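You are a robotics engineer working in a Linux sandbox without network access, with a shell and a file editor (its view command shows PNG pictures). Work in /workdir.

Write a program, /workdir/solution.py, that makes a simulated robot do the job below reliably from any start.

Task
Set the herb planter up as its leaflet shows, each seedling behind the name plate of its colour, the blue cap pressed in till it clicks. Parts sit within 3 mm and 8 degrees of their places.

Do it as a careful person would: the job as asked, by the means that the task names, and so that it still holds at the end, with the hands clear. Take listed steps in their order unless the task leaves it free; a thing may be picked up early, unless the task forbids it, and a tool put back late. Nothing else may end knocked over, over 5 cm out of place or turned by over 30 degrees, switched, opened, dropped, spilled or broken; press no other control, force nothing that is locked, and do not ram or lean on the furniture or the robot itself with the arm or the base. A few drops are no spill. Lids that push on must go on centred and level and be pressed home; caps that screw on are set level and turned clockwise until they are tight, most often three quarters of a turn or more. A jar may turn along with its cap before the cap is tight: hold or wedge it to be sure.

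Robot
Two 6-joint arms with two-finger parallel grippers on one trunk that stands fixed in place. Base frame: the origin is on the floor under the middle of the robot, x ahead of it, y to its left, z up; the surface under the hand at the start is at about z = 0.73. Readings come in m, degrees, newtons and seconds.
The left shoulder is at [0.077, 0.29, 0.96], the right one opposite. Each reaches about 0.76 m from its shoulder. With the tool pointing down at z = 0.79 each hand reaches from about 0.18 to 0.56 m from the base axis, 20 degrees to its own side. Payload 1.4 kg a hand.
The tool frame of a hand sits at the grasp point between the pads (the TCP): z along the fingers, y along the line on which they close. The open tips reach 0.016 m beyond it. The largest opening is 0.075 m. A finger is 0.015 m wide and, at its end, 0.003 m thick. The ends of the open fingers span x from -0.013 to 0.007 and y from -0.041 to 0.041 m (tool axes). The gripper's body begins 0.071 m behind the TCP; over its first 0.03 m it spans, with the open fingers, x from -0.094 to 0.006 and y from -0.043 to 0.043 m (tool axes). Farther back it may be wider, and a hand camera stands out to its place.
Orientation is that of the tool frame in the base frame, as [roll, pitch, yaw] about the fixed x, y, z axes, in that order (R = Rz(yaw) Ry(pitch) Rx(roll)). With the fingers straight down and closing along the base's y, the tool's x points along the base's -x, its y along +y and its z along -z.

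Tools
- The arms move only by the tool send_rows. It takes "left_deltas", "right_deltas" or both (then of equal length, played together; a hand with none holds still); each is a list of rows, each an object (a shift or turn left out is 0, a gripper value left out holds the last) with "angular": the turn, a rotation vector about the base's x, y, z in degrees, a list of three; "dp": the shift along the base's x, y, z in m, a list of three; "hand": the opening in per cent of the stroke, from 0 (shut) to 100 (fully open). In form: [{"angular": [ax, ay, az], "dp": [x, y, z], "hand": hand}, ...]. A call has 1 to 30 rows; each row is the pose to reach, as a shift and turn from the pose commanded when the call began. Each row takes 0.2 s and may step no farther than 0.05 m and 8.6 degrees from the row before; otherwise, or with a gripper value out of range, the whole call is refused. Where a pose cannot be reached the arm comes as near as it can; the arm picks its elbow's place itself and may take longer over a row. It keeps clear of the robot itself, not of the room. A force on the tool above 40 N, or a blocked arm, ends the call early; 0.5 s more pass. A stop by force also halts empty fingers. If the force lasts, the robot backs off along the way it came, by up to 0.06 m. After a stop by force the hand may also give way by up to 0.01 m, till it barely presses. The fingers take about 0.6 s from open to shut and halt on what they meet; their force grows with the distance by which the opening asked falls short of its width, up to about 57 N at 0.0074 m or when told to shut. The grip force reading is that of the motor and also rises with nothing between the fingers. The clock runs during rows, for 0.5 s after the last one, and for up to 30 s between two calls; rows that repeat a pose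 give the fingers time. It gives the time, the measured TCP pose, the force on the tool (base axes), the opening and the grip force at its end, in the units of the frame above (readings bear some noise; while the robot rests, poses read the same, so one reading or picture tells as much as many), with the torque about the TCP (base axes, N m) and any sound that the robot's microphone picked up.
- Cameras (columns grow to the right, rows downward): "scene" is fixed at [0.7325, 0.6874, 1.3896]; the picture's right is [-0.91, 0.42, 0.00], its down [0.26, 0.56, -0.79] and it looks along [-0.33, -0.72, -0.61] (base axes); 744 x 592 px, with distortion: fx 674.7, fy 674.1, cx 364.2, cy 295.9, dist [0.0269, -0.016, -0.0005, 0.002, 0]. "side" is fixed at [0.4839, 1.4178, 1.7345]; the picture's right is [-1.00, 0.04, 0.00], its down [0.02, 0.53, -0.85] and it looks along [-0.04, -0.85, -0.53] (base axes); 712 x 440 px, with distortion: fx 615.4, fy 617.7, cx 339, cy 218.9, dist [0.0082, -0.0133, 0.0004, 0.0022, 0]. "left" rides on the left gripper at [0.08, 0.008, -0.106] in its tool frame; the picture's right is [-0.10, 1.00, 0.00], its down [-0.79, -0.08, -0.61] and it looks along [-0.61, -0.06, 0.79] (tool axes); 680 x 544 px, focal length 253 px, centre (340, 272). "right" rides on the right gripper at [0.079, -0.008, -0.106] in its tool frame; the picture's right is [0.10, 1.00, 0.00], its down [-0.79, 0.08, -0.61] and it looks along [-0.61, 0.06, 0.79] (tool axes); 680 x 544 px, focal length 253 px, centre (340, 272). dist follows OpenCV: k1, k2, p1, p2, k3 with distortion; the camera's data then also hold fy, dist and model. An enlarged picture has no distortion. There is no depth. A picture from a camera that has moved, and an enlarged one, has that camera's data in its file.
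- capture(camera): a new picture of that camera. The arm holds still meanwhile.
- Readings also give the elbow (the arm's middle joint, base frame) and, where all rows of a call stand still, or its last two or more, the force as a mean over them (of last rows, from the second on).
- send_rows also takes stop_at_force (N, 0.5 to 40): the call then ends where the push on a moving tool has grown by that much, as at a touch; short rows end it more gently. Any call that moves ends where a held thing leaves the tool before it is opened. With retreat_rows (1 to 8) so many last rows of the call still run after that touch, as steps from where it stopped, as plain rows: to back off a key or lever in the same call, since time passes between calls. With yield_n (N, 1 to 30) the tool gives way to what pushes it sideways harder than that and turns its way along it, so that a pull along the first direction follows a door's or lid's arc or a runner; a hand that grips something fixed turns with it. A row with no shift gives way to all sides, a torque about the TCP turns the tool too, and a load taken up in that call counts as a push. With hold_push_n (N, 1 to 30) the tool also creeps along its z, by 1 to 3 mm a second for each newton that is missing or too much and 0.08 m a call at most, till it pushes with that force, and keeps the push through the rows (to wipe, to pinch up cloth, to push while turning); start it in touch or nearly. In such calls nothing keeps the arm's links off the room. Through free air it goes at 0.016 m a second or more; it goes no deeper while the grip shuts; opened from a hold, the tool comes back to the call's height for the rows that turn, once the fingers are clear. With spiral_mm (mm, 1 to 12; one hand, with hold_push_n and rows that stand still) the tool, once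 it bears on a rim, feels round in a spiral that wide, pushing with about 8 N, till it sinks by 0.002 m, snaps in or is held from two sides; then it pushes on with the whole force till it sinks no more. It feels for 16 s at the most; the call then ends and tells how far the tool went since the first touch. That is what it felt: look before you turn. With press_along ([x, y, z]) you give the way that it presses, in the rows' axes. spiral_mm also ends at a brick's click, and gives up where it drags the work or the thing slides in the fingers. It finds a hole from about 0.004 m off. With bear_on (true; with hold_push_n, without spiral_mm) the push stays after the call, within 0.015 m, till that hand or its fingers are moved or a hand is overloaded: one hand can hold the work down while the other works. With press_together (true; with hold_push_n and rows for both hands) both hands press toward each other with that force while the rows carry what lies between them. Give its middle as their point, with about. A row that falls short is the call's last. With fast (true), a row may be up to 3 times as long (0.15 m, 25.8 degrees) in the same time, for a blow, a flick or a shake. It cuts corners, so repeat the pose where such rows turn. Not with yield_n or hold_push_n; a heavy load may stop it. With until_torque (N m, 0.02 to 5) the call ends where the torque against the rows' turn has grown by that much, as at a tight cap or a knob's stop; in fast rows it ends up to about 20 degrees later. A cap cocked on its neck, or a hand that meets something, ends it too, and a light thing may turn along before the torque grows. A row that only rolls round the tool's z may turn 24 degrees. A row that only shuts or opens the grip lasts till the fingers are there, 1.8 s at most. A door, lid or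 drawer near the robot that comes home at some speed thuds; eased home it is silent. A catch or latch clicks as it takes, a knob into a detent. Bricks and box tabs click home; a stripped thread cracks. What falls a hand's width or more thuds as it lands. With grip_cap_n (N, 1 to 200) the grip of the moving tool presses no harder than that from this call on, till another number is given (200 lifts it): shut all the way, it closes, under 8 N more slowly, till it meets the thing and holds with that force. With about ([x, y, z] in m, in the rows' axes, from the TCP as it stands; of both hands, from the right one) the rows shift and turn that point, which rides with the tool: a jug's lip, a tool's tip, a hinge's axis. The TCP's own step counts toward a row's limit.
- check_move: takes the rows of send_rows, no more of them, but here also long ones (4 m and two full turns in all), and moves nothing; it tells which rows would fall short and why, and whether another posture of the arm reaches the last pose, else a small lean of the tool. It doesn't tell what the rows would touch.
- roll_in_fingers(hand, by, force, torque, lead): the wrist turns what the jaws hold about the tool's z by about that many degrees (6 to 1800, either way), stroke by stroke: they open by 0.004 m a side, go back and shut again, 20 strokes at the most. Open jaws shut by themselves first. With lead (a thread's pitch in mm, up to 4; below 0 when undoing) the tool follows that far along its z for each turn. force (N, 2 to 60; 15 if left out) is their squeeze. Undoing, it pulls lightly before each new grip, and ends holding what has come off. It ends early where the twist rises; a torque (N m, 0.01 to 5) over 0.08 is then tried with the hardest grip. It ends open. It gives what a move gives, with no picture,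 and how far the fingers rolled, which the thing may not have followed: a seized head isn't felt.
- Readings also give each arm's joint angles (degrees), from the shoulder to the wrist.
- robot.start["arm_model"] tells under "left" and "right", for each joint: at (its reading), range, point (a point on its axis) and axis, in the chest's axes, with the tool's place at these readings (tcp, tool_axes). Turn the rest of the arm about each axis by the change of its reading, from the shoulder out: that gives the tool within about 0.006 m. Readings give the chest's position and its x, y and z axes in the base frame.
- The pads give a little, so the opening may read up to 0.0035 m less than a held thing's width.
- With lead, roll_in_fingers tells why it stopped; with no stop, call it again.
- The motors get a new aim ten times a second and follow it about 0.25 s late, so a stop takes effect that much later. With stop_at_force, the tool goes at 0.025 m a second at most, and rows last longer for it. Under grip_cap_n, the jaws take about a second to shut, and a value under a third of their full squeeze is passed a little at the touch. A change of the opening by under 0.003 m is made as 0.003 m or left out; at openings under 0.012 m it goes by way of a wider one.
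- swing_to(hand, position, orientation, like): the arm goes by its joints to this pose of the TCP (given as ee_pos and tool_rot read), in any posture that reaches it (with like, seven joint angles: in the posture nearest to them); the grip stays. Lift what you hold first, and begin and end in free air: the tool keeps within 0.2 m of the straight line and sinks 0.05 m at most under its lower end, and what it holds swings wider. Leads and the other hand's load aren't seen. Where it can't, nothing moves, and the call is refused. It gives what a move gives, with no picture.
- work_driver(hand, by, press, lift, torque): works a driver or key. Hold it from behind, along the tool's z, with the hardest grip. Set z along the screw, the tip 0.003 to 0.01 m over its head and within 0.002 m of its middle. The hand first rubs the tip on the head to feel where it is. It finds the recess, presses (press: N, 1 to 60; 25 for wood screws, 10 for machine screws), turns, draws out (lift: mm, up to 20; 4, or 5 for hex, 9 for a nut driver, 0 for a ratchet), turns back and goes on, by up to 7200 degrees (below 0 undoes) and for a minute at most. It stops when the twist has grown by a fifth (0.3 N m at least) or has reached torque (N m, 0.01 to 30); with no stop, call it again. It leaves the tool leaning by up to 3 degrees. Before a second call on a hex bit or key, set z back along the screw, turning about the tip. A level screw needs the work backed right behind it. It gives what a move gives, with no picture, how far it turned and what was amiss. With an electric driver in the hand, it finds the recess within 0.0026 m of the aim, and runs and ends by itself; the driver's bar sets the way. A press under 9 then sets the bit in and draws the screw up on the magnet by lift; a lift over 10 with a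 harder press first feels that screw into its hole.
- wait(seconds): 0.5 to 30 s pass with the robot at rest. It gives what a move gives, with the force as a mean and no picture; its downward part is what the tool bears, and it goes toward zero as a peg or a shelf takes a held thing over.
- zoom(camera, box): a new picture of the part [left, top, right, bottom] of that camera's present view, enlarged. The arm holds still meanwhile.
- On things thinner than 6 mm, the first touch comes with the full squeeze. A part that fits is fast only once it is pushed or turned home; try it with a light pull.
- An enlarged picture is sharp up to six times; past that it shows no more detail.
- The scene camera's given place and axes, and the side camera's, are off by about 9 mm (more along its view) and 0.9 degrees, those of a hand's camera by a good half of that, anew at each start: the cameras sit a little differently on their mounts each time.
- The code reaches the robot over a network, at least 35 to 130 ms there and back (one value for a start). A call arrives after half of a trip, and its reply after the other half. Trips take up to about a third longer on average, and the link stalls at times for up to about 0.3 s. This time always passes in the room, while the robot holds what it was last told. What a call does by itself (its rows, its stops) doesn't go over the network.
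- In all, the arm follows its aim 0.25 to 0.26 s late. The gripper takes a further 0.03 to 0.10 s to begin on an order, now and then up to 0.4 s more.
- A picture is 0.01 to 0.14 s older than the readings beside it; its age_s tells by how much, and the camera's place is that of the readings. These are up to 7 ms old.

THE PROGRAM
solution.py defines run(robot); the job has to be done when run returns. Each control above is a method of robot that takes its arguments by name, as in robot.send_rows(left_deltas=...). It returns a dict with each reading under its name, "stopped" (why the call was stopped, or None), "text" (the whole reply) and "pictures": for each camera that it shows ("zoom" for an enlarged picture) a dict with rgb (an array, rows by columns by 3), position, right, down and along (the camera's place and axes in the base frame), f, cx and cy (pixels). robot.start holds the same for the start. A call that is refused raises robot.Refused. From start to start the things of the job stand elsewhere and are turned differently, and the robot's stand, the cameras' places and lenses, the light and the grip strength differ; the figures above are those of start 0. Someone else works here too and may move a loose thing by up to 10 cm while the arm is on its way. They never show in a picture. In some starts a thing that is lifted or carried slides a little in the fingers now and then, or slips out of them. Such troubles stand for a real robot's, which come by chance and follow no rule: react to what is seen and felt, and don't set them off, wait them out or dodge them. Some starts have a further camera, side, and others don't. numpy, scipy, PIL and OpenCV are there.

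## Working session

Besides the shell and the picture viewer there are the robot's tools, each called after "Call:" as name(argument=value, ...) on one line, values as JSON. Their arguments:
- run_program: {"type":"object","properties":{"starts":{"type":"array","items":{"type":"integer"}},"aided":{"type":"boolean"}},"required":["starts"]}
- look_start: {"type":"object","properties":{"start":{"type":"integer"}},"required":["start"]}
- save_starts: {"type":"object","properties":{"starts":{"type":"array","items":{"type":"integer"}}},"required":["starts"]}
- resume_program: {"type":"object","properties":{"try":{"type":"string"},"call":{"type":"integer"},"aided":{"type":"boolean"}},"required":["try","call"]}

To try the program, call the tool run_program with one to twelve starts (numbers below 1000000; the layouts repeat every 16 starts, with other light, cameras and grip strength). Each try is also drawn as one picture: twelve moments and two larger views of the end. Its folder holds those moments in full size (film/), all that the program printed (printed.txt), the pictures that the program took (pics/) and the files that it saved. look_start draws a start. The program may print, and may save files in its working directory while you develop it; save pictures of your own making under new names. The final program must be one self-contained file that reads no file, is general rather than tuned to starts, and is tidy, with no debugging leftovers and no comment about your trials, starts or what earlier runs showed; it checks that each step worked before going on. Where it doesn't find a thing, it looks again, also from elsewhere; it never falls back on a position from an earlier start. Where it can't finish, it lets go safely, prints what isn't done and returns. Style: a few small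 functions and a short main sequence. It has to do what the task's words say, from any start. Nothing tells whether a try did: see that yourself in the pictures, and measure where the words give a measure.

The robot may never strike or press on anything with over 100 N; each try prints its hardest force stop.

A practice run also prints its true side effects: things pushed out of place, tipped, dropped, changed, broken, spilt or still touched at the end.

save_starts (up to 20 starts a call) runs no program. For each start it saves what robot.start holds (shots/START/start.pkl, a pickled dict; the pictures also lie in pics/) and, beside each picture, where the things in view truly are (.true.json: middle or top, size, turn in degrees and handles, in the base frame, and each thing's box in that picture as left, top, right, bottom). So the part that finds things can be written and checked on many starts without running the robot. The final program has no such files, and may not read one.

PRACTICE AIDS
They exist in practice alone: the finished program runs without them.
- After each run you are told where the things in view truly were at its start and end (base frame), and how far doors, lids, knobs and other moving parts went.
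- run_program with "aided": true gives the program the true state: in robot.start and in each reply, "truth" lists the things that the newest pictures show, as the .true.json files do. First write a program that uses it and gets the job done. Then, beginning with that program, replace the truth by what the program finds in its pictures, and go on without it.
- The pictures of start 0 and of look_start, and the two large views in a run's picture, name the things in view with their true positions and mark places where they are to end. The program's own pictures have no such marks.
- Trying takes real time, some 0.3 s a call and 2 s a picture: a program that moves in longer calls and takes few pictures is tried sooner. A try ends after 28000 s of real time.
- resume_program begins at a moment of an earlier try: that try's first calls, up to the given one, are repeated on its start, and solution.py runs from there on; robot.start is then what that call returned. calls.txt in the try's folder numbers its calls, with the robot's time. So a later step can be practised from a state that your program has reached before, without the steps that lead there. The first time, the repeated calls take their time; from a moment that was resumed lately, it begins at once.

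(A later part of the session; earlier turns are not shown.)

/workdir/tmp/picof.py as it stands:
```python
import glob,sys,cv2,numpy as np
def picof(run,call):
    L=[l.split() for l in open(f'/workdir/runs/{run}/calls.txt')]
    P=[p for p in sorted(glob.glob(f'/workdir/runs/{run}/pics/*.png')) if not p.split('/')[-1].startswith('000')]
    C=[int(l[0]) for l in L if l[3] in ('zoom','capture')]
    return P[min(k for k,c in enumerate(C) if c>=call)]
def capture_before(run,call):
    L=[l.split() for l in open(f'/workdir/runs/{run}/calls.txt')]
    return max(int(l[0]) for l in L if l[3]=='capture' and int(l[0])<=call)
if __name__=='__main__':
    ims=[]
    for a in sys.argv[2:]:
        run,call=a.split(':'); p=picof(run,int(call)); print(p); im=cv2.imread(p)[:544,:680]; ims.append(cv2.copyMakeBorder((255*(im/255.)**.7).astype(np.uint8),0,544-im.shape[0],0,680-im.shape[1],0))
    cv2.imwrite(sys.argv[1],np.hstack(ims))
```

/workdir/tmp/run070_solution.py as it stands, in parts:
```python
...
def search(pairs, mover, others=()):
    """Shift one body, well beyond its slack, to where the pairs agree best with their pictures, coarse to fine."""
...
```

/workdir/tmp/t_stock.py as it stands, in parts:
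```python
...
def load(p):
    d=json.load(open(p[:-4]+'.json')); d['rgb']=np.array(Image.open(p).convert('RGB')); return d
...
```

View /workdir/tmp/m0.png

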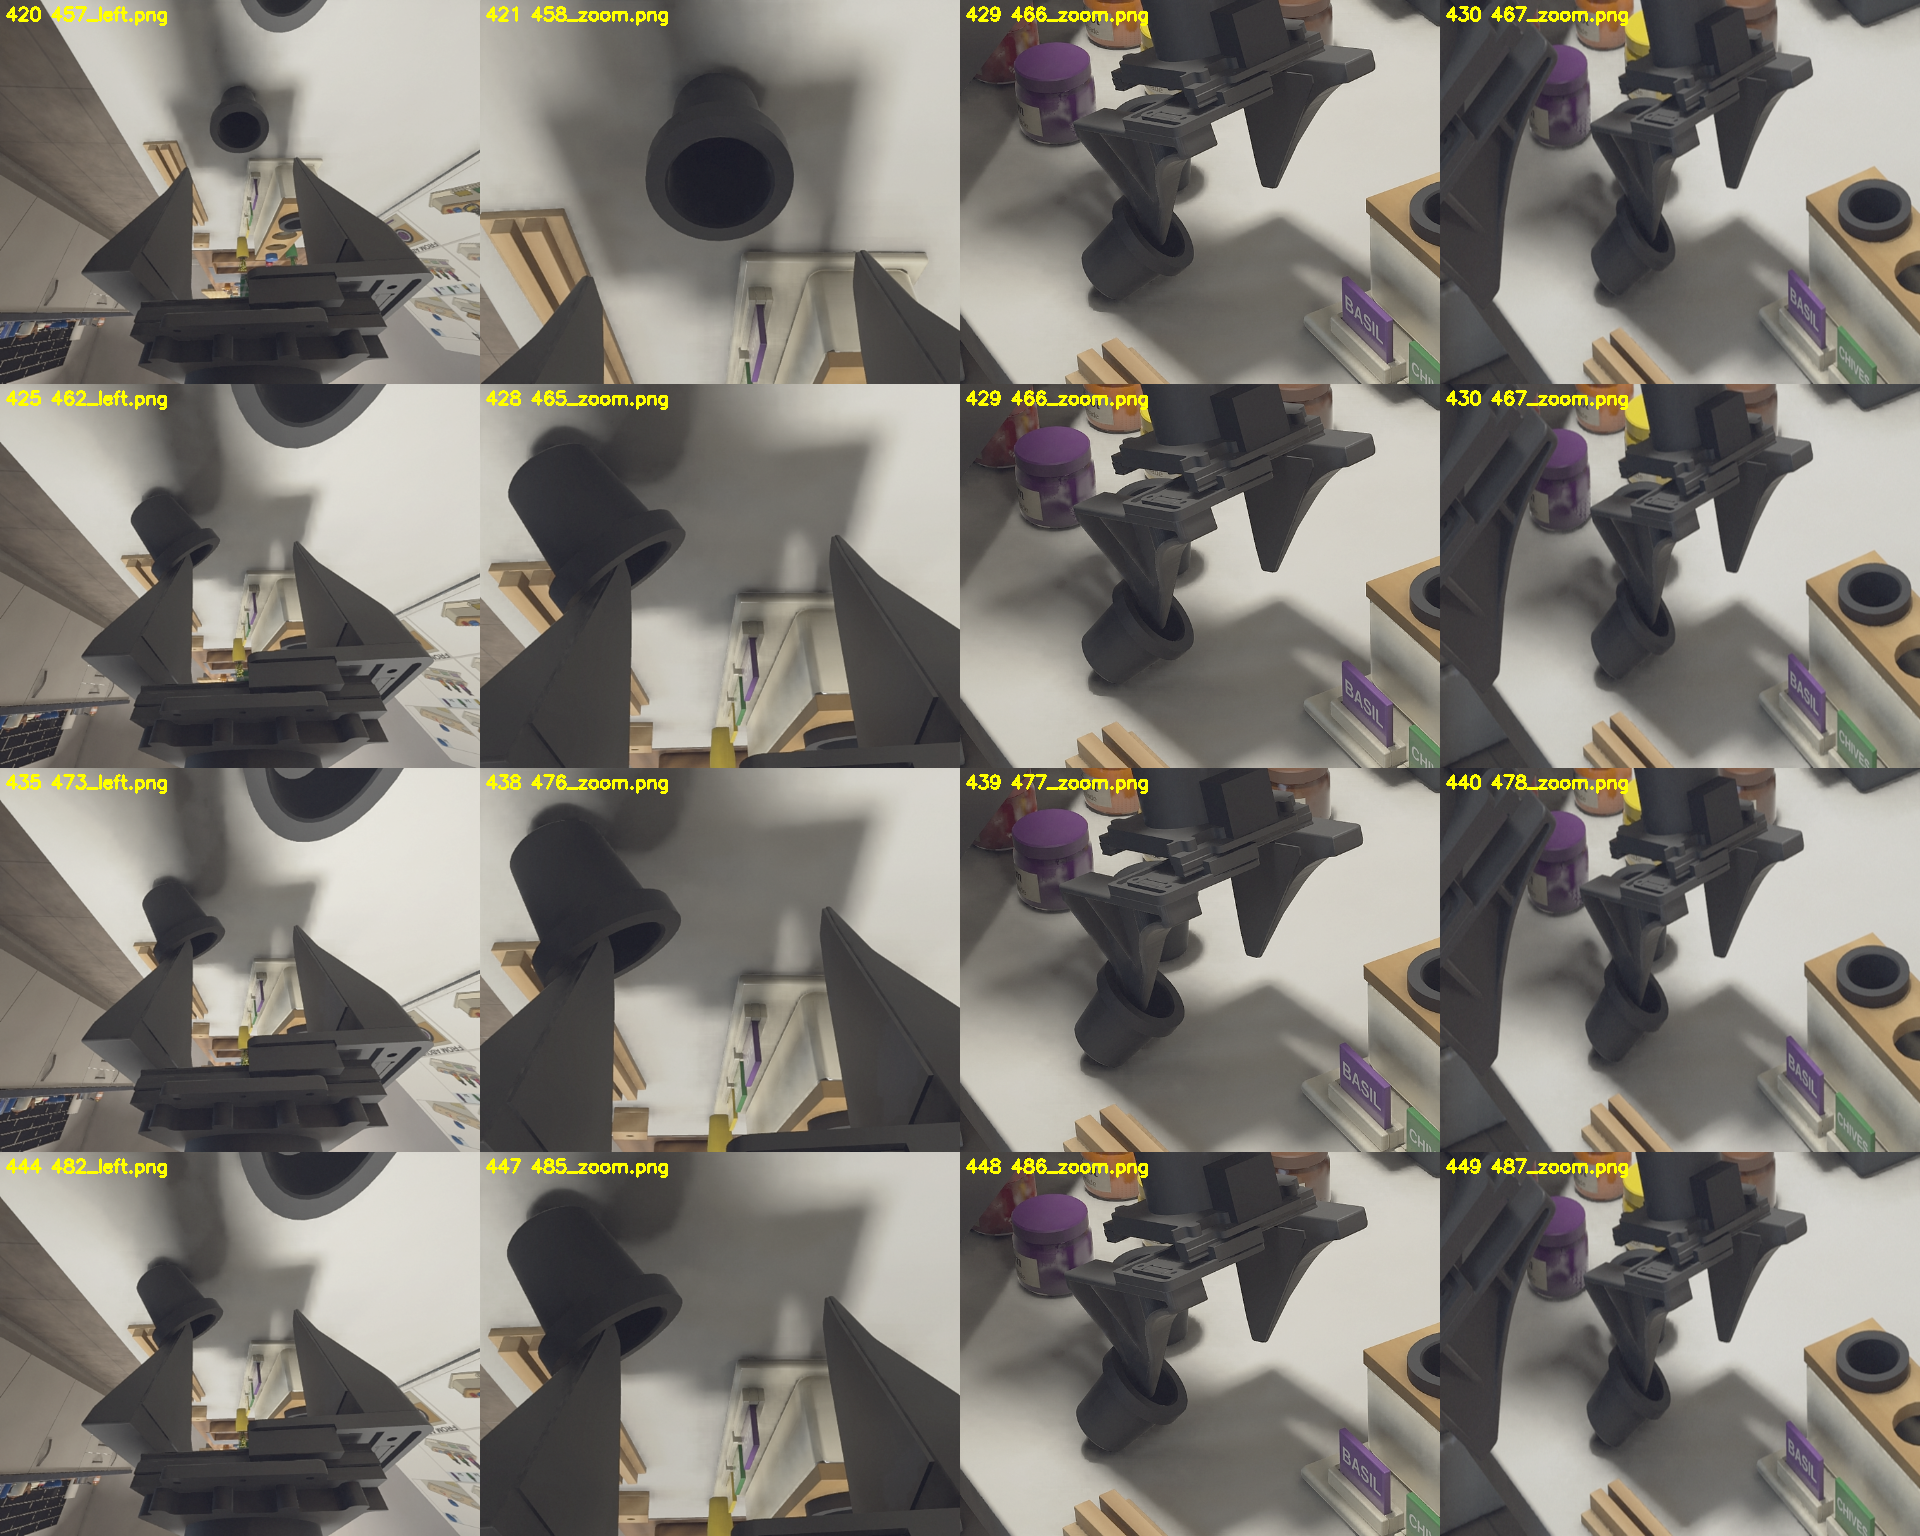

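```bash
cd /workdir; python3 - <<'E'
import sys; sys.path.insert(0,'tmp')
from picof import *
import json
def proj(j,P):
    d=np.array(P)-j['position']; q=np.array([d@j['right'],d@j['down'],d@j['along']])
    return int(q[0]/q[2]*j['f']+j['cx']),int(q[1]/q[2]*j['f']+j['cy'])
ims=[]
for c in (413,429,430,456):
    p=picof('070_start334',c if c!=413 else 414); j=json.load(open(p[:-4]+'.json'))
    if 'f' not in j: print(j)
    im=(255*(cv2.imread(p)/255.)**.7).astype(np.uint8)
    for C,col in (((.321,.142),(0,0,255)),((.268,.22),(0,255,0)),((.293,.12),(255,0,0))):
        for z,r in ((.73,.0162),(.774,.0255)):
            for a in np.arange(0,6.3,.2): cv2.circle(im,proj(j,(C[0]+r*np.cos(a),C[1]+r*np.sin(a),z)),1,col,-1)
    ims.append(cv2.resize(im,(744,592)))
cv2.imwrite('tmp/m0.png',np.vstack([np.hstack(ims[:2]),np.hstack(ims[2:])]))
for c in (420,425,435):
    j=json.load(open(picof('070_start334',c)[:-4]+'.json')); print(c,j)
E
```

```text
420 {'position': [0.2339, 0.2114, 0.9083], 'right': [0.6714, 0.7391, 0.0543], 'down': [0.3816, -0.4075, 0.8297], 'along': [0.6353, -0.5363, -0.5556], 'f': 253.2, 'cx': 340.0, 'cy': 272.0, 'age_s': 0.031}
425 {'position': [0.2376, 0.21, 0.8566], 'right': [0.6589, 0.75, 0.0576], 'down': [0.3824, -0.3999, 0.833], 'along': [0.6477, -0.5269, -0.5503], 'f': 253.2, 'cx': 340.0, 'cy': 272.0, 'age_s': 0.032}
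435 {'position': [0.2341, 0.2095, 0.8589], 'right': [0.6735, 0.7383, 0.0352], 'down': [0.4015, -0.4055, 0.8212], 'along': [0.6205, -0.5389, -0.5697], 'f': 253.2, 'cx': 340.0, 'cy': 272.0, 'age_s': 0.047}
```

View /workdir/tmp/m0.png

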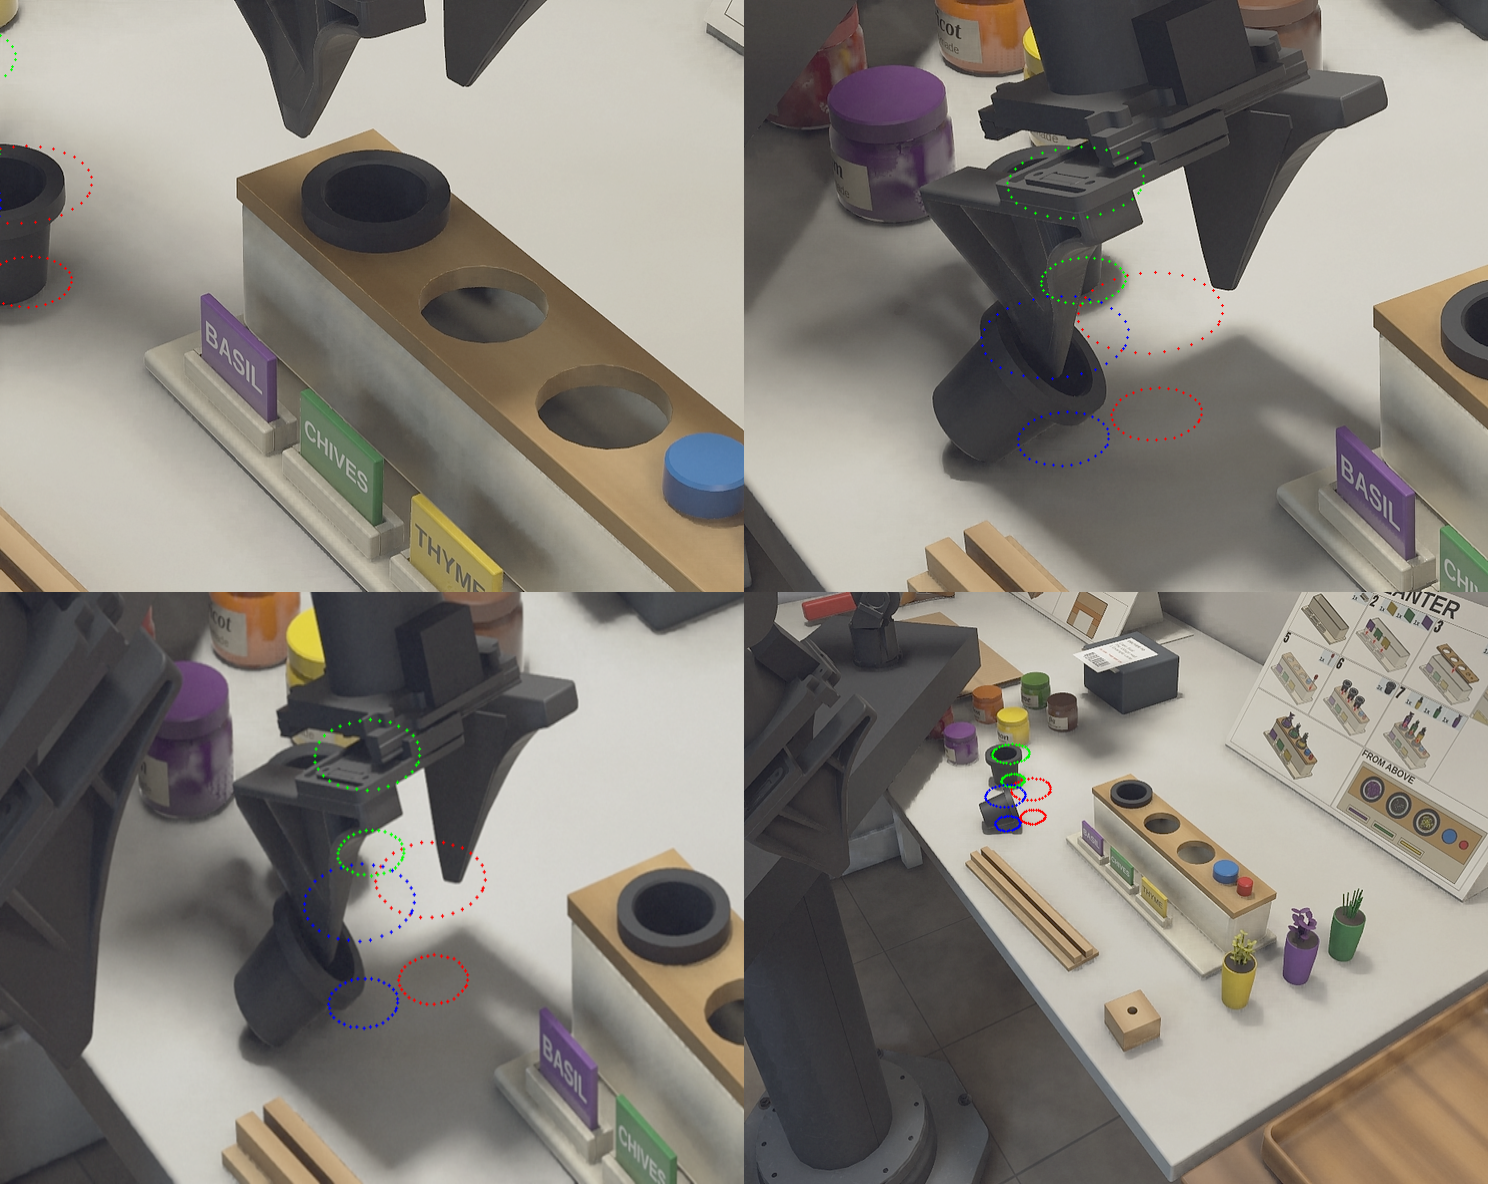

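```bash
cd /workdir; awk '$2>400 && $2<640' runs/070_start332/calls.txt | awk '{printf "%s:%d:%s ", $1,$2,substr($4,1,1)} END{print ""}'; grep -h -B12 "fingers missed" runs/05[0-9]_start*/log.txt runs/06[0-9]_start*/log.txt | grep -E "pick|missed" | cut -c1-130 | tail -50
```

```text
376:400:s 377:401:w 378:402:w 379:402:c 380:402:z 381:402:z 382:402:z 383:402:z 384:406:s 385:407:w 386:407:c 387:407:z 388:407:z 389:407:z 390:407:z 391:414:s 392:417:s 393:418:s 394:419:w 395:420:w 396:420:c 397:421:z 398:421:z 399:421:z 400:421:z 401:429:s 402:430:w 403:431:w 404:431:c 405:431:z 406:435:s 407:436:w 408:437:w 409:437:c 410:437:z 411:437:c 412:438:z 413:438:z 414:438:z 415:438:z 416:441:s 417:442:w 418:442:c 419:442:z 420:454:c 421:454:z 422:455:z 423:455:z 424:455:z 425:461:s 426:462:s 427:464:s 428:465:s 429:468:s 430:468:z 431:469:z 432:470:w 433:471:w 434:471:z 435:472:w 436:472:z 437:481:s 438:482:w 439:483:w 440:483:c 441:483:z 442:486:s 443:488:w 444:489:w 445:489:c 446:489:z 447:492:s 448:493:w 449:493:z 450:495:s 451:497:s 452:498:w 453:498:c 454:499:z 455:499:z 456:499:z 457:499:z 458:504:s 459:505:w 460:506:w 461:506:c 462:506:z 463:506:z 464:506:z 465:506:z 466:509:s 467:510:s 468:511:s 469:512:s 470:512:s 471:513:s 472:514:s 473:515:w 474:515:c 475:515:z 476:515:z 477:515:z 478:515:z 479:517:s 480:518:s 481:519:s 482:520:w 483:521:w 484:521:c 485:521:z 486:521:z 487:521:z 488:521:z 489:523:s 490:524:s 491:525:s 492:526:s 493:527:w 494:527:c 495:527:z 496:527:z 497:527:z 498:527:z 499:529:s 500:531:s 501:532:w 502:533:w 503:533:c 504:533:z 505:534:z 506:534:z 507:534:z 508:540:s 509:541:w 510:542:w 511:542:c 512:542:z 513:546:s 514:547:w 515:547:c 516:547:z 517:550:s 518:551:w 519:551:z 520:553:s 521:557:s 522:558:w 523:559:w 524:559:c 525:559:z 526:559:z 527:559:z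 528:559:z 529:563:s 530:564:w 531:564:c 532:564:z 533:565:z 534:565:z 535:565:z 536:567:s 537:568:s 538:569:s 539:570:w 540:571:w 541:571:c 542:571:z 543:571:z 544:571:z 545:572:z 546:573:s 547:574:s 548:575:s 549:575:s 550:576:w 551:577:c 552:577:z 553:577:z 554:577:z 555:577:z 556:578:s 557:579:s 558:580:s 559:581:s 560:582:w 561:582:c 562:582:z 563:582:z 564:582:z 565:582:z 566:585:s 567:585:s 568:586:w 569:587:c 570:587:z 571:587:z 572:587:z 573:587:z 574:589:s 575:591:s 576:592:w 577:593:w 578:594:w 579:594:c 580:594:z 581:595:z 582:595:z 583:595:z 584:600:s 585:601:w 586:602:w 587:602:c 588:602:z 589:606:s 590:607:w 591:608:w 592:608:c 593:608:z 594:611:s 595:612:w 596:612:z 597:614:s 598:619:s 599:620:w 600:622:w 601:622:c 602:622:z 603:622:z 604:622:z 605:622:z 606:626:s 607:627:w 608:628:w 609:628:c 610:628:z 611:628:z 612:628:z 613:629:z 614:632:s 615:633:s 616:633:s 617:634:w 618:634:c 619:634:z 620:635:z 621:635:z 622:635:z 623:637:s 624:639:s 
[24 284s] pick 5 1.04 [-16.3  -2.7  46.3  -1.4   0.3  -0.4] [ 1.2 -8.7  1.5 -2.8  2.   0.4]
[25 288s] pick 2 1.02 [-7.3 -4.1 -0.7 -0.1  0.1  0.4] [ 1.1 -9.2  1.2 -2.8  1.8  0.2]
[26 291s] pick 2 1.03 [-7.5 -1.8 -0.1  0.1 -0.1  0.2] [ 1.1 -9.   1.3 -2.9  1.7  0.3]
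[27 294s] pick 2 0.98 [-8.4 -2.6 -1.2 -0.2  0.2 -0.1] [ 1.1 -9.1  1.3 -2.7  1.9  0.2]
[27 294s] TROUBLE the fingers missed the lid
[29 316s] pick 2 1.07 [ 3.3  3.9 46.8 -1.2  0.4  0.2] [ 1.4 -2.7  3.3 -2.4  2.5  0.3]
[30 321s] pick 2 1.06 [ 2.8  8.1 42.4  0.5  0.1  1.9] [ 1.3 -3.   3.6 -2.5  2.5  0.3]
[30 321s] TROUBLE the fingers missed the lid
[57 604s] pick 5 1.03 [-3.7  3.  52.6 -0.3  0.3 -1.4] [ 0.1 -0.2 -0.5 -0.1  0.2  0.9]
[58 608s] pick 2 0.95 [-5.   0.9 -1.2 -0.2  0.1 -0.2] [ 0.1 -1.1 -1.6 -0.4  0.2  0.9]
[59 612s] pick 2 0.96 [-4.5  1.5 -1.6  0.2 -0.2  0. ] [ 0.1 -1.2 -2.  -0.5  0.2  0.9]
[60 618s] pick 2 0.97 [-4.7  2.   2.3 -0.1 -0.2 -0.2] [ 0.1 -1.2 -1.2 -0.5  0.2  0.9]
[60 623s] TROUBLE the fingers missed the cup 3
[81 1068s] pick 2 1.05 [-3.7  1.  60.8 -0.4  1.7 -0.6] [-0.1  2.4 -5.9  2.6 -0.9 -3.5]
[82 1074s] pick 2 1.06 [ 1.6  0.9 10.7  0.7 -1.4 -0.1] [-0.2  0.8 -5.5  1.8 -0.9 -3.3]
[82 1074s] TROUBLE the fingers missed the chives seedling
```

```bash
cd /workdir; cat > tmp/strip.py <<'E'
import sys; sys.path.insert(0,'/workdir/tmp')
from picof import *
run=sys.argv[1]; calls=[int(a) for a in sys.argv[2:]]; ims=[]
for c in calls:
    p=picof(run,c); im=cv2.imread(p); im=cv2.resize((255*(im/255.)**.7).astype(np.uint8),(440,352)); cv2.putText(im,f'{c} '+p.split('/')[-1],(5,20),0,.6,(0,255,255),2); ims.append(im)
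while len(ims)%3: ims.append(ims[0]*0)
cv2.imwrite('/workdir/tmp/m0.png',np.vstack([np.hstack(ims[k:k+3]) for k in range(0,len(ims),3)]))
E
python3 tmp/strip.py 070_start332 404 405 409 412 413 422
```

```text
(no output)
```

View /workdir/tmp/m0.png

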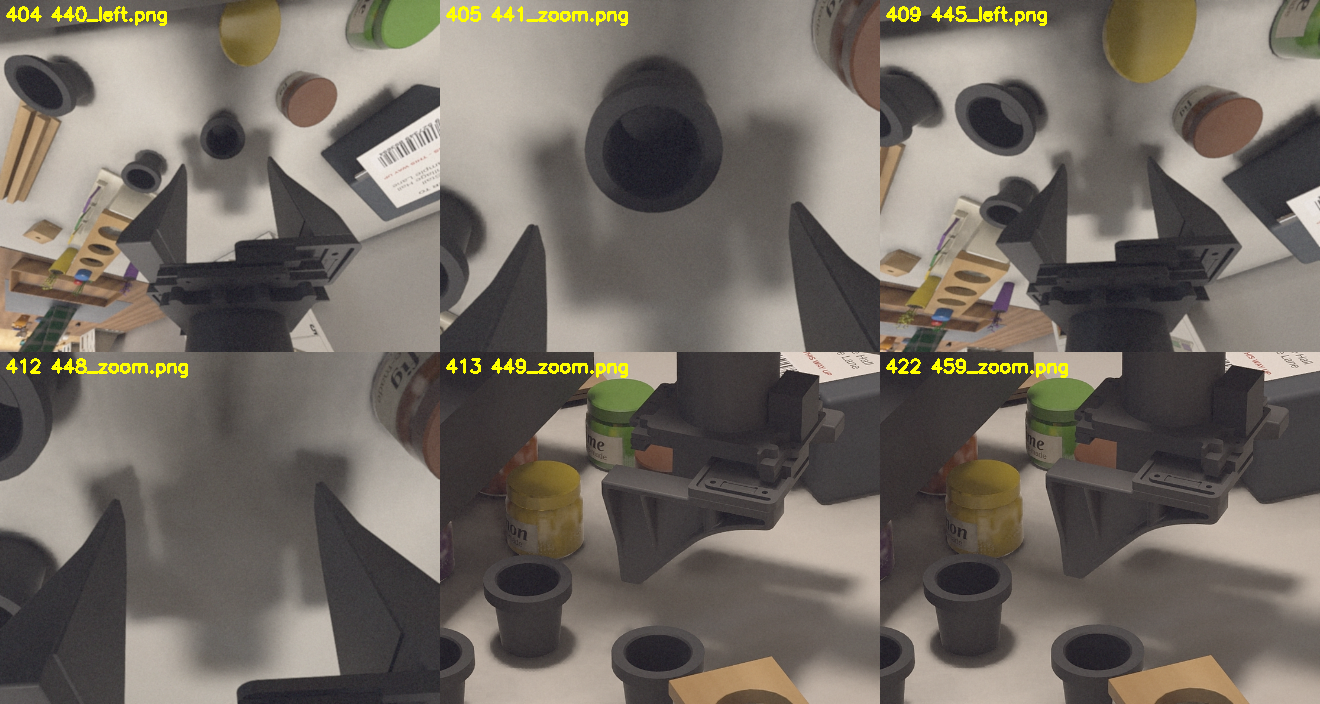

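```bash
cd /workdir; python3 - <<'E'
import glob,re,numpy as np,collections
S=collections.defaultdict(list); Z=collections.defaultdict(list)
for f in sorted(glob.glob('/workdir/runs/0[56]*_start*/log.txt')):
    part=None;k=0
    for l in open(f):
        m=re.search(r'--- call \d+ (.*)',l)
        if m: part=m.group(1).split()[-1] if not m.group(1).startswith('cup') else 'cup'; k=0
        m=re.search(r'\] pick (\d) ([\d.]+) \[([^\]]*)\]',l)
        if m:
            v=np.array(m.group(3).split(),float)
            if k>0:
                S[part].append(float(m.group(2)))
                if float(m.group(2))<.75: print(f.split('/')[3],part,k,l.strip()[:90])
            if k==1: Z[part].append(v[:3])
            k+=1
for p in S: print(p,len(S[p]),np.percentile(S[p],[0,1,5,50]).round(2), np.percentile(np.hypot(*np.array(Z[p])[:,:2].T),[50,95,100]).round(1), np.percentile(np.array(Z[p])[:,2],[0,5,50,95,100]).round(1))
E
grep -h "slipped" runs/0[4-7]*_start*/printed.txt | sort | uniq -c; ls -d runs/0[4-7]*_start* | wc -l
```

```text
065_start278 cap 1 [30 592s] pick 5 0.66 [-0.3  0.3 -0.5  0.1  0.1 -0.1] [ 1.3  0.5 -0.7 -2.5  1.9  3.4]
066_start294 cap 1 [32 567s] pick 5 0.72 [ 2.  -0.6  0.3 -0.  -0.1  0.1] [ 1.1 -1.5 -1.7 -2.2  1.9  2.9]
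None 8 [1.02 1.02 1.02 1.02] [7.9 8.  8. ] [-0.3 -0.2  0.6  2.2  2.4]
lid 215 [0.86 0.96 0.99 1.04] [1.9 4.8 8.6] [-3.8 -1.5  0.5  5.4 42.4]
cap 64 [0.66 0.7  0.91 1.  ] [1.5 3.1 4.8] [-2.5 -1.4 -0.1  1.2  2.3]
dipstick 78 [0.88 0.89 0.89 0.97] [1.2 3.7 5.9] [-2.2 -1.2  1.2  3.6  4. ]
cup 198 [0.76 0.82 0.87 0.94] [1.3 2.8 5.1] [-6.5 -1.9  0.2  2.6  7.1]
seedling 206 [0.91 0.93 0.97 1.05] [1.5 3.4 4.8] [-4.1 -2.2 -0.   2.4 10.7]
plate 225 [0.83 0.84 0.9  0.98] [1.7 3.3 4.4] [-3.8 -1.6  0.4  4.1  6. ]
      1     raise Trouble(f"the {part.name} slipped out of the fingers")
      1 Looking again, as the basil seedling slipped out of the fingers.
      1 p4_arm.Trouble: the lid slipped out of the fingers
127
```

```bash
cd /workdir; mkdir -p tmp/bak6; cp dev/p*.py dev/head.txt tmp/bak6/; cat dev/exp.py dev/exp_main.py dev/devlog.py; cat tmp/lab_carry.py; grep -n "table_slack" dev/p*.py; grep -n "#dbg" dev/p5_find.py | cut -c1-220
```

```text
import p6_job,devlog,os,re,traceback
def run(robot):
    try:
        if os.path.exists('/workdir/dev/limit.txt'):
            keep=eval(open('/workdir/dev/limit.txt').read())
            p6_job.LEAFLET[:]=[s for k,s in enumerate(p6_job.LEAFLET) if k in keep]
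        if os.path.exists('/workdir/dev/noside.txt'):
            robot.start['pictures'].pop('side',None)
        if os.path.exists('/workdir/dev/resume.txt'):
            path=open('/workdir/dev/resume.txt').read().strip(); r=devlog.Counting(robot,int(re.findall(r'cp(\d+)',path)[0]))
            job=devlog.restore(path,r)
            if os.path.exists('/workdir/dev/labjob.py'):
                import labjob; return labjob.main(job)
            p6_job.main(job)
        else: p6_job.run(devlog.Counting(robot))
    except Exception:
        devlog.log(traceback.format_exc()); raise
import p6_job,devlog,os,re,traceback
def run(robot):
    try:
        if os.path.exists('/workdir/dev/limit.txt'):
            keep=eval(open('/workdir/dev/limit.txt').read())
            p6_job.LEAFLET[:]=[s for k,s in enumerate(p6_job.LEAFLET) if k in keep]
        if os.path.exists('/workdir/dev/resume.txt'):
            path=open('/workdir/dev/resume.txt').read().strip(); r=devlog.Counting(robot,int(re.findall(r'cp(\d+)',path)[0]))
            p6_job.main(devlog.restore(path,r))
        else: p6_job.run(devlog.Counting(robot))
    except Exception:
        devlog.log(traceback.format_exc()); raise
import sys,numpy as np,cv2,time
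np.set_printoptions(suppress=True,precision=1,linewidth=200)
_N=[0]; _F=[None]; T0=time.time()
def fmt(v): return f'{v:.2f}' if isinstance(v,(float,np.floating)) else str(v)
def log(*a,quiet=False):
    if quiet: return
    if _F[0] is None: _F[0]=open('log.txt','w')
    print(f'[{_N[0]} {time.time()-T0:.0f}s]',*map(fmt,a),file=_F[0],flush=True)
def brief(r):
    keep=[l for l in r['text'].split('\n') if not any(k in l for k in ('_ee_pos','_tool_rot','joint angles','_elbow','chest','_torque','clock','finger_gap','grasp_force','wrist_force','mean force','joints allow','stops so far'))]
    return ' | '.join(keep)[:300]
def odd(r,options):
    if 'hold_push_n' not in options and (r['stopped'] or brief(r)): log('  !',r['stopped'],brief(r),[k for k in r if 'sound' in k])
def snap(arm,views):
    import dbg
    _N[0]+=1; versus(arm)
    cv2.imwrite(f'o{_N[0]:03d}.jpg',montage([dbg.draw(v,arm.things,others=arm.things) for v in views]))
def montage(ims):
    ims=[cv2.copyMakeBorder(i[:544,:700],0,max(0,544-i.shape[0]),0,max(0,700-i.shape[1]),0) for i in ims]
    if len(ims)>4: ims=ims[1:]
    if len(ims)==3: ims.append(ims[0]*0)
    return np.hstack(ims) if len(ims)<3 else np.vstack([np.hstack(ims[:2]),np.hstack(ims[2:4])])
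import pickle
_TRUTH=[]
def versus(arm):
    T=[t for l in _TRUTH[-6:] for t in (l if isinstance(l,list) else l.get('things',[]))][::-1]; out={}
    for b in arm.things:
        c=b.world[:3,3]+b.world[:3,:3]@((b.shape.lo+b.shape.hi)/2); key=b.name.split()[0] if 'cup' in b.name else b.name.replace(' plate',' name plate')
        m=[t for t in T if key in t['name'] and np.linalg.norm(np.array(t['centre'])*1000-c)<20]
        if m: out[b.name]=(c,np.array(m[0]['centre'])*1000,m[0].get('tilt'))
    if out:
        with open('versus.pkl','ab') as f: pickle.dump((_N[0],arm.name,getattr(arm,'held',None) and arm.held.name,arm.mover.world,out),f)
    _TRUTH.clear()
class Counting:
    def __init__(self,robot,n=0): self._r,self.n,self.start,self.Refused=robot,n,robot.start,robot.Refused
    def __getattr__(self,k):
        f=getattr(self._r,k)
        def g(**kw):
            self.n+=1; r=f(**kw)
            if r.get('truth'): _TRUTH.append(r['truth'])
            return r
        return g
def _shared():
    import p1_shapes as p
    return {k:getattr(p,k) for k in 'TROUGH LID RACK PLATE STAND CUP POT CAP STICK'.split()}
def checkpoint(job,name):
    r=job.arms[0].robot; sh={id(v):k for k,v in _shared().items()}; sh[id(r)]='robot'
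    if getattr(checkpoint,'n',None)==r.n: return
    checkpoint.n=r.n
    class P(pickle.Pickler):
        def persistent_id(self,o): return sh.get(id(o))
    for e in job.eyes: e.goal=None; e.wide.pyramid=[]; e.wide.soft=None; e.wide.rgb=None
    with open(f'cp{r.n}.pkl','wb') as f: P(f).dump(job)
    log('--- call',r.n,name)
def restore(path,robot):
    sh=_shared(); sh['robot']=robot
    class U(pickle.Unpickler):
        def persistent_load(self,k): return sh[k]
    return U(open(path,'rb')).load()
_D=[0]
def dump(tag,arm,views):
    import os,copy
    if not os.path.exists('/workdir/dev/dump.txt'): return
    _D[0]+=1; sh={id(v):k for k,v in _shared().items()}; vs=[]
    for v in views: w=copy.copy(v); w.pyramid=[]; w.soft=None; vs.append(w)
    class P(pickle.Pickler):
        def persistent_id(self,o): return sh.get(id(o))
    with open(f'd{_N[0]+1:03d}_{_D[0]}_{tag}.pkl','wb') as f: P(f).dump((vs,arm.things,arm.hand,arm.camera,arm.held))
def undump(path):
    r=restore(path,None)
    for v in r[0]: v.soft=cv2.GaussianBlur(v.rgb.astype(np.float32),(0,0),.8)+25
    return r
import sys; sys.path.insert(0,'/workdir/dev')
from p6_job import *
import devlog
def run(robot):
    job=devlog.restore('/workdir/runs/059_start263/cp199.pkl',robot)
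    part=job.kit['lid']
    goal=facing(part.home, part, part.world)
    rests=job.rests(part)
    arm,grip,G,stop,G_end=next_move(part,goal,[T for T,_ in rests],job.arms,job.bodies(),0)
    arm.offset=np.array([ 1.1,-8.9,1.5,-2.8,1.9,0.4])
    for a in job.arms: a.note(robot.start)
    part.T=pose((-5,-3,35))@part.T
    part.attach(arm.hand); arm.held=part; arm.held_gap=20; arm.meant=stop
    bodies=[b for b in job.bodies(arm) if b is not part]
    T=holding(arm,raised(stop,27))
    path=paced(np.vstack([arm.route(arm.run_up(T),bodies),[T]]),35)
    print(len(path)); print(np.c_[path[:,:3,3],arm.stance(path)].round())
    K=int(open('/workdir/tmp/k.txt').read())
    r=arm.send(path[:K]); print(r['text']); print(arm.hand.T[:3,3],arm.stance(arm.hand.T))
    for c in ('scene','right'): r=robot.capture(camera=c)
dev/p5_find.py:39:def table_slack(shape, shift=2):
dev/p5_find.py:114:        body.slack = table_slack(body.shape, 6)
dev/p5_find.py:124:        body.T, body.slack = best[1], table_slack(body.shape)
dev/p5_find.py:132:        body.slack = table_slack(body.shape, shift) if shift else body.slack
dev/p6_job.py:186:    part.T, part.parent, part.slack = T, None, table_slack(part.shape)
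dev/p6_job.py:211:            part.T, part.slack = pose(pull) @ part.T, table_slack(part.shape, 5)
102:    log("seat", part.name, rate(views, part, known))  #dbg
112:    tried = []  #dbg
117:        tried.append(f"{sure:.2f}@{body.T[0, 3]:.0f},{body.T[1, 3]:.0f}")  #dbg
122:    log("find", body.name, len(views), best[0], *tried)  #dbg
157:            log("lost", body.name, certainty(views, body, known))  #dbg
164:    snap(eye, views)  #dbg
```

```bash
cd /workdir/tmp; sed -n 36,46p ../dev/p5_find.py; sed -n 104,166p ../dev/p5_find.py; cat sub.py
```

```text
    return {thing.name: thing for thing in things + cups + pots + plates}


def table_slack(shape, shift=2):
    return shift * np.array([1, 1, 0, 0, 0, 0 if isinstance(shape, Lathe) else 70 / norm(shape.hi[:2] + 40)])


def seat_slack(shape):
    return np.array([1.5, .6, 3, 3, 7, 1] if shape is PLATE else [PLAY[shape]] * 2 + [3, 3, 3, 1])




def find(views, body, kit, known):
    """Look for a thing at its seat and all over the table, and add it to the known ones if it is there."""
    if body.T is not None and body.holder in known and in_seat(views, body, known):
        return known.append(body)
    least = {POT: .84, TROUGH: .95}.get(body.shape, .7)  # a jar is much like a pot, the leaflet's foot like a trough
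    best, body.parent = (least, None), None
    tried = []  #dbg
    for body.T in scan(views, body, places(body, kit, known), known):
        body.slack = table_slack(body.shape, 6)
        search([(view, body) for view in views], body, known)
        sure = rate(views, body, known)
        tried.append(f"{sure:.2f}@{body.T[0, 3]:.0f},{body.T[1, 3]:.0f}")  #dbg
        if sure > best[0] and not taken(body, body.T, known):
            best = sure, body.T
        if best[0] > max(.9, least + .1):
            break
    log("find", body.name, len(views), best[0], *tried)  #dbg
    if best[1] is not None:
        body.T, body.slack = best[1], table_slack(body.shape)
        known.append(body)


def adjust(views, known, anchors, shift=None):
    """Fit the cameras and all known things together. With a shift, things may move that far on the table."""
    slacks = {body: body.slack for body in known}
    for body in known:
        body.slack = table_slack(body.shape, shift) if shift else body.slack
    fit([(view, b) for view in views for b in known if not b.held], known, (4, 3, 3, 2, 2), anchors=anchors)
    for body, slack in slacks.items():
        body.slack = slack


def take_stock(sights, kit, known):
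    """Bring the known things up to date from one new view of each eye."""
    first, anchors, views = not known, {eye.mover: eye.mover.T for eye, _ in sights}, []
    for eye, view in sights:
        if not known or eye.doubt <= 2 or eye.register(view, 1 + first):
            views.append(view)
            adjust(views, known, anchors, 40 * first)
        for body in kit.values():
            if first and len(known) < 6 and body not in known and body.shape is not TROUGH:  # too faint for one view
                find(views, body, kit, known)
                adjust(views, known, anchors, 40)
    for body in [b for b in kit.values() if not b.held]:
        if body in known and not any(b.name and b not in known for b in body.chain()):
            least = .8 if body.shape in (TROUGH, LID) else .6  # long things also fit partly where they are not
            if certainty(views, body, known) < least + .1:
                refind(views, body, body, 2 * body.slack + np.array([0, 0, 3, 0, 2, 0]) * (body.shape is LID), known)
            if not certainty(views, body, known) < least:
                continue
        if body in known:
            log("lost", body.name, certainty(views, body, known))  #dbg
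            known.remove(body)
        find(views, body, kit, known)
    adjust(views, known, anchors, 10 * first)
    for eye, view in sights:
        if view in views and known:
            eye.trust()
    snap(eye, views)  #dbg
def sub(f,*pairs):
    f='/workdir/dev/'+f; s=open(f).read()
    for a,b in pairs:
        assert a in s,(f,a)
        s=s.replace(a,b)
    open(f,'w').write(s)
def cut(f,a,b,new):
    f='/workdir/dev/'+f; s=open(f).read(); i=s.index(a); j=s.index(b,i+1) if b else len(s)
    open(f,'w').write(s[:i]+new+s[j:])
```

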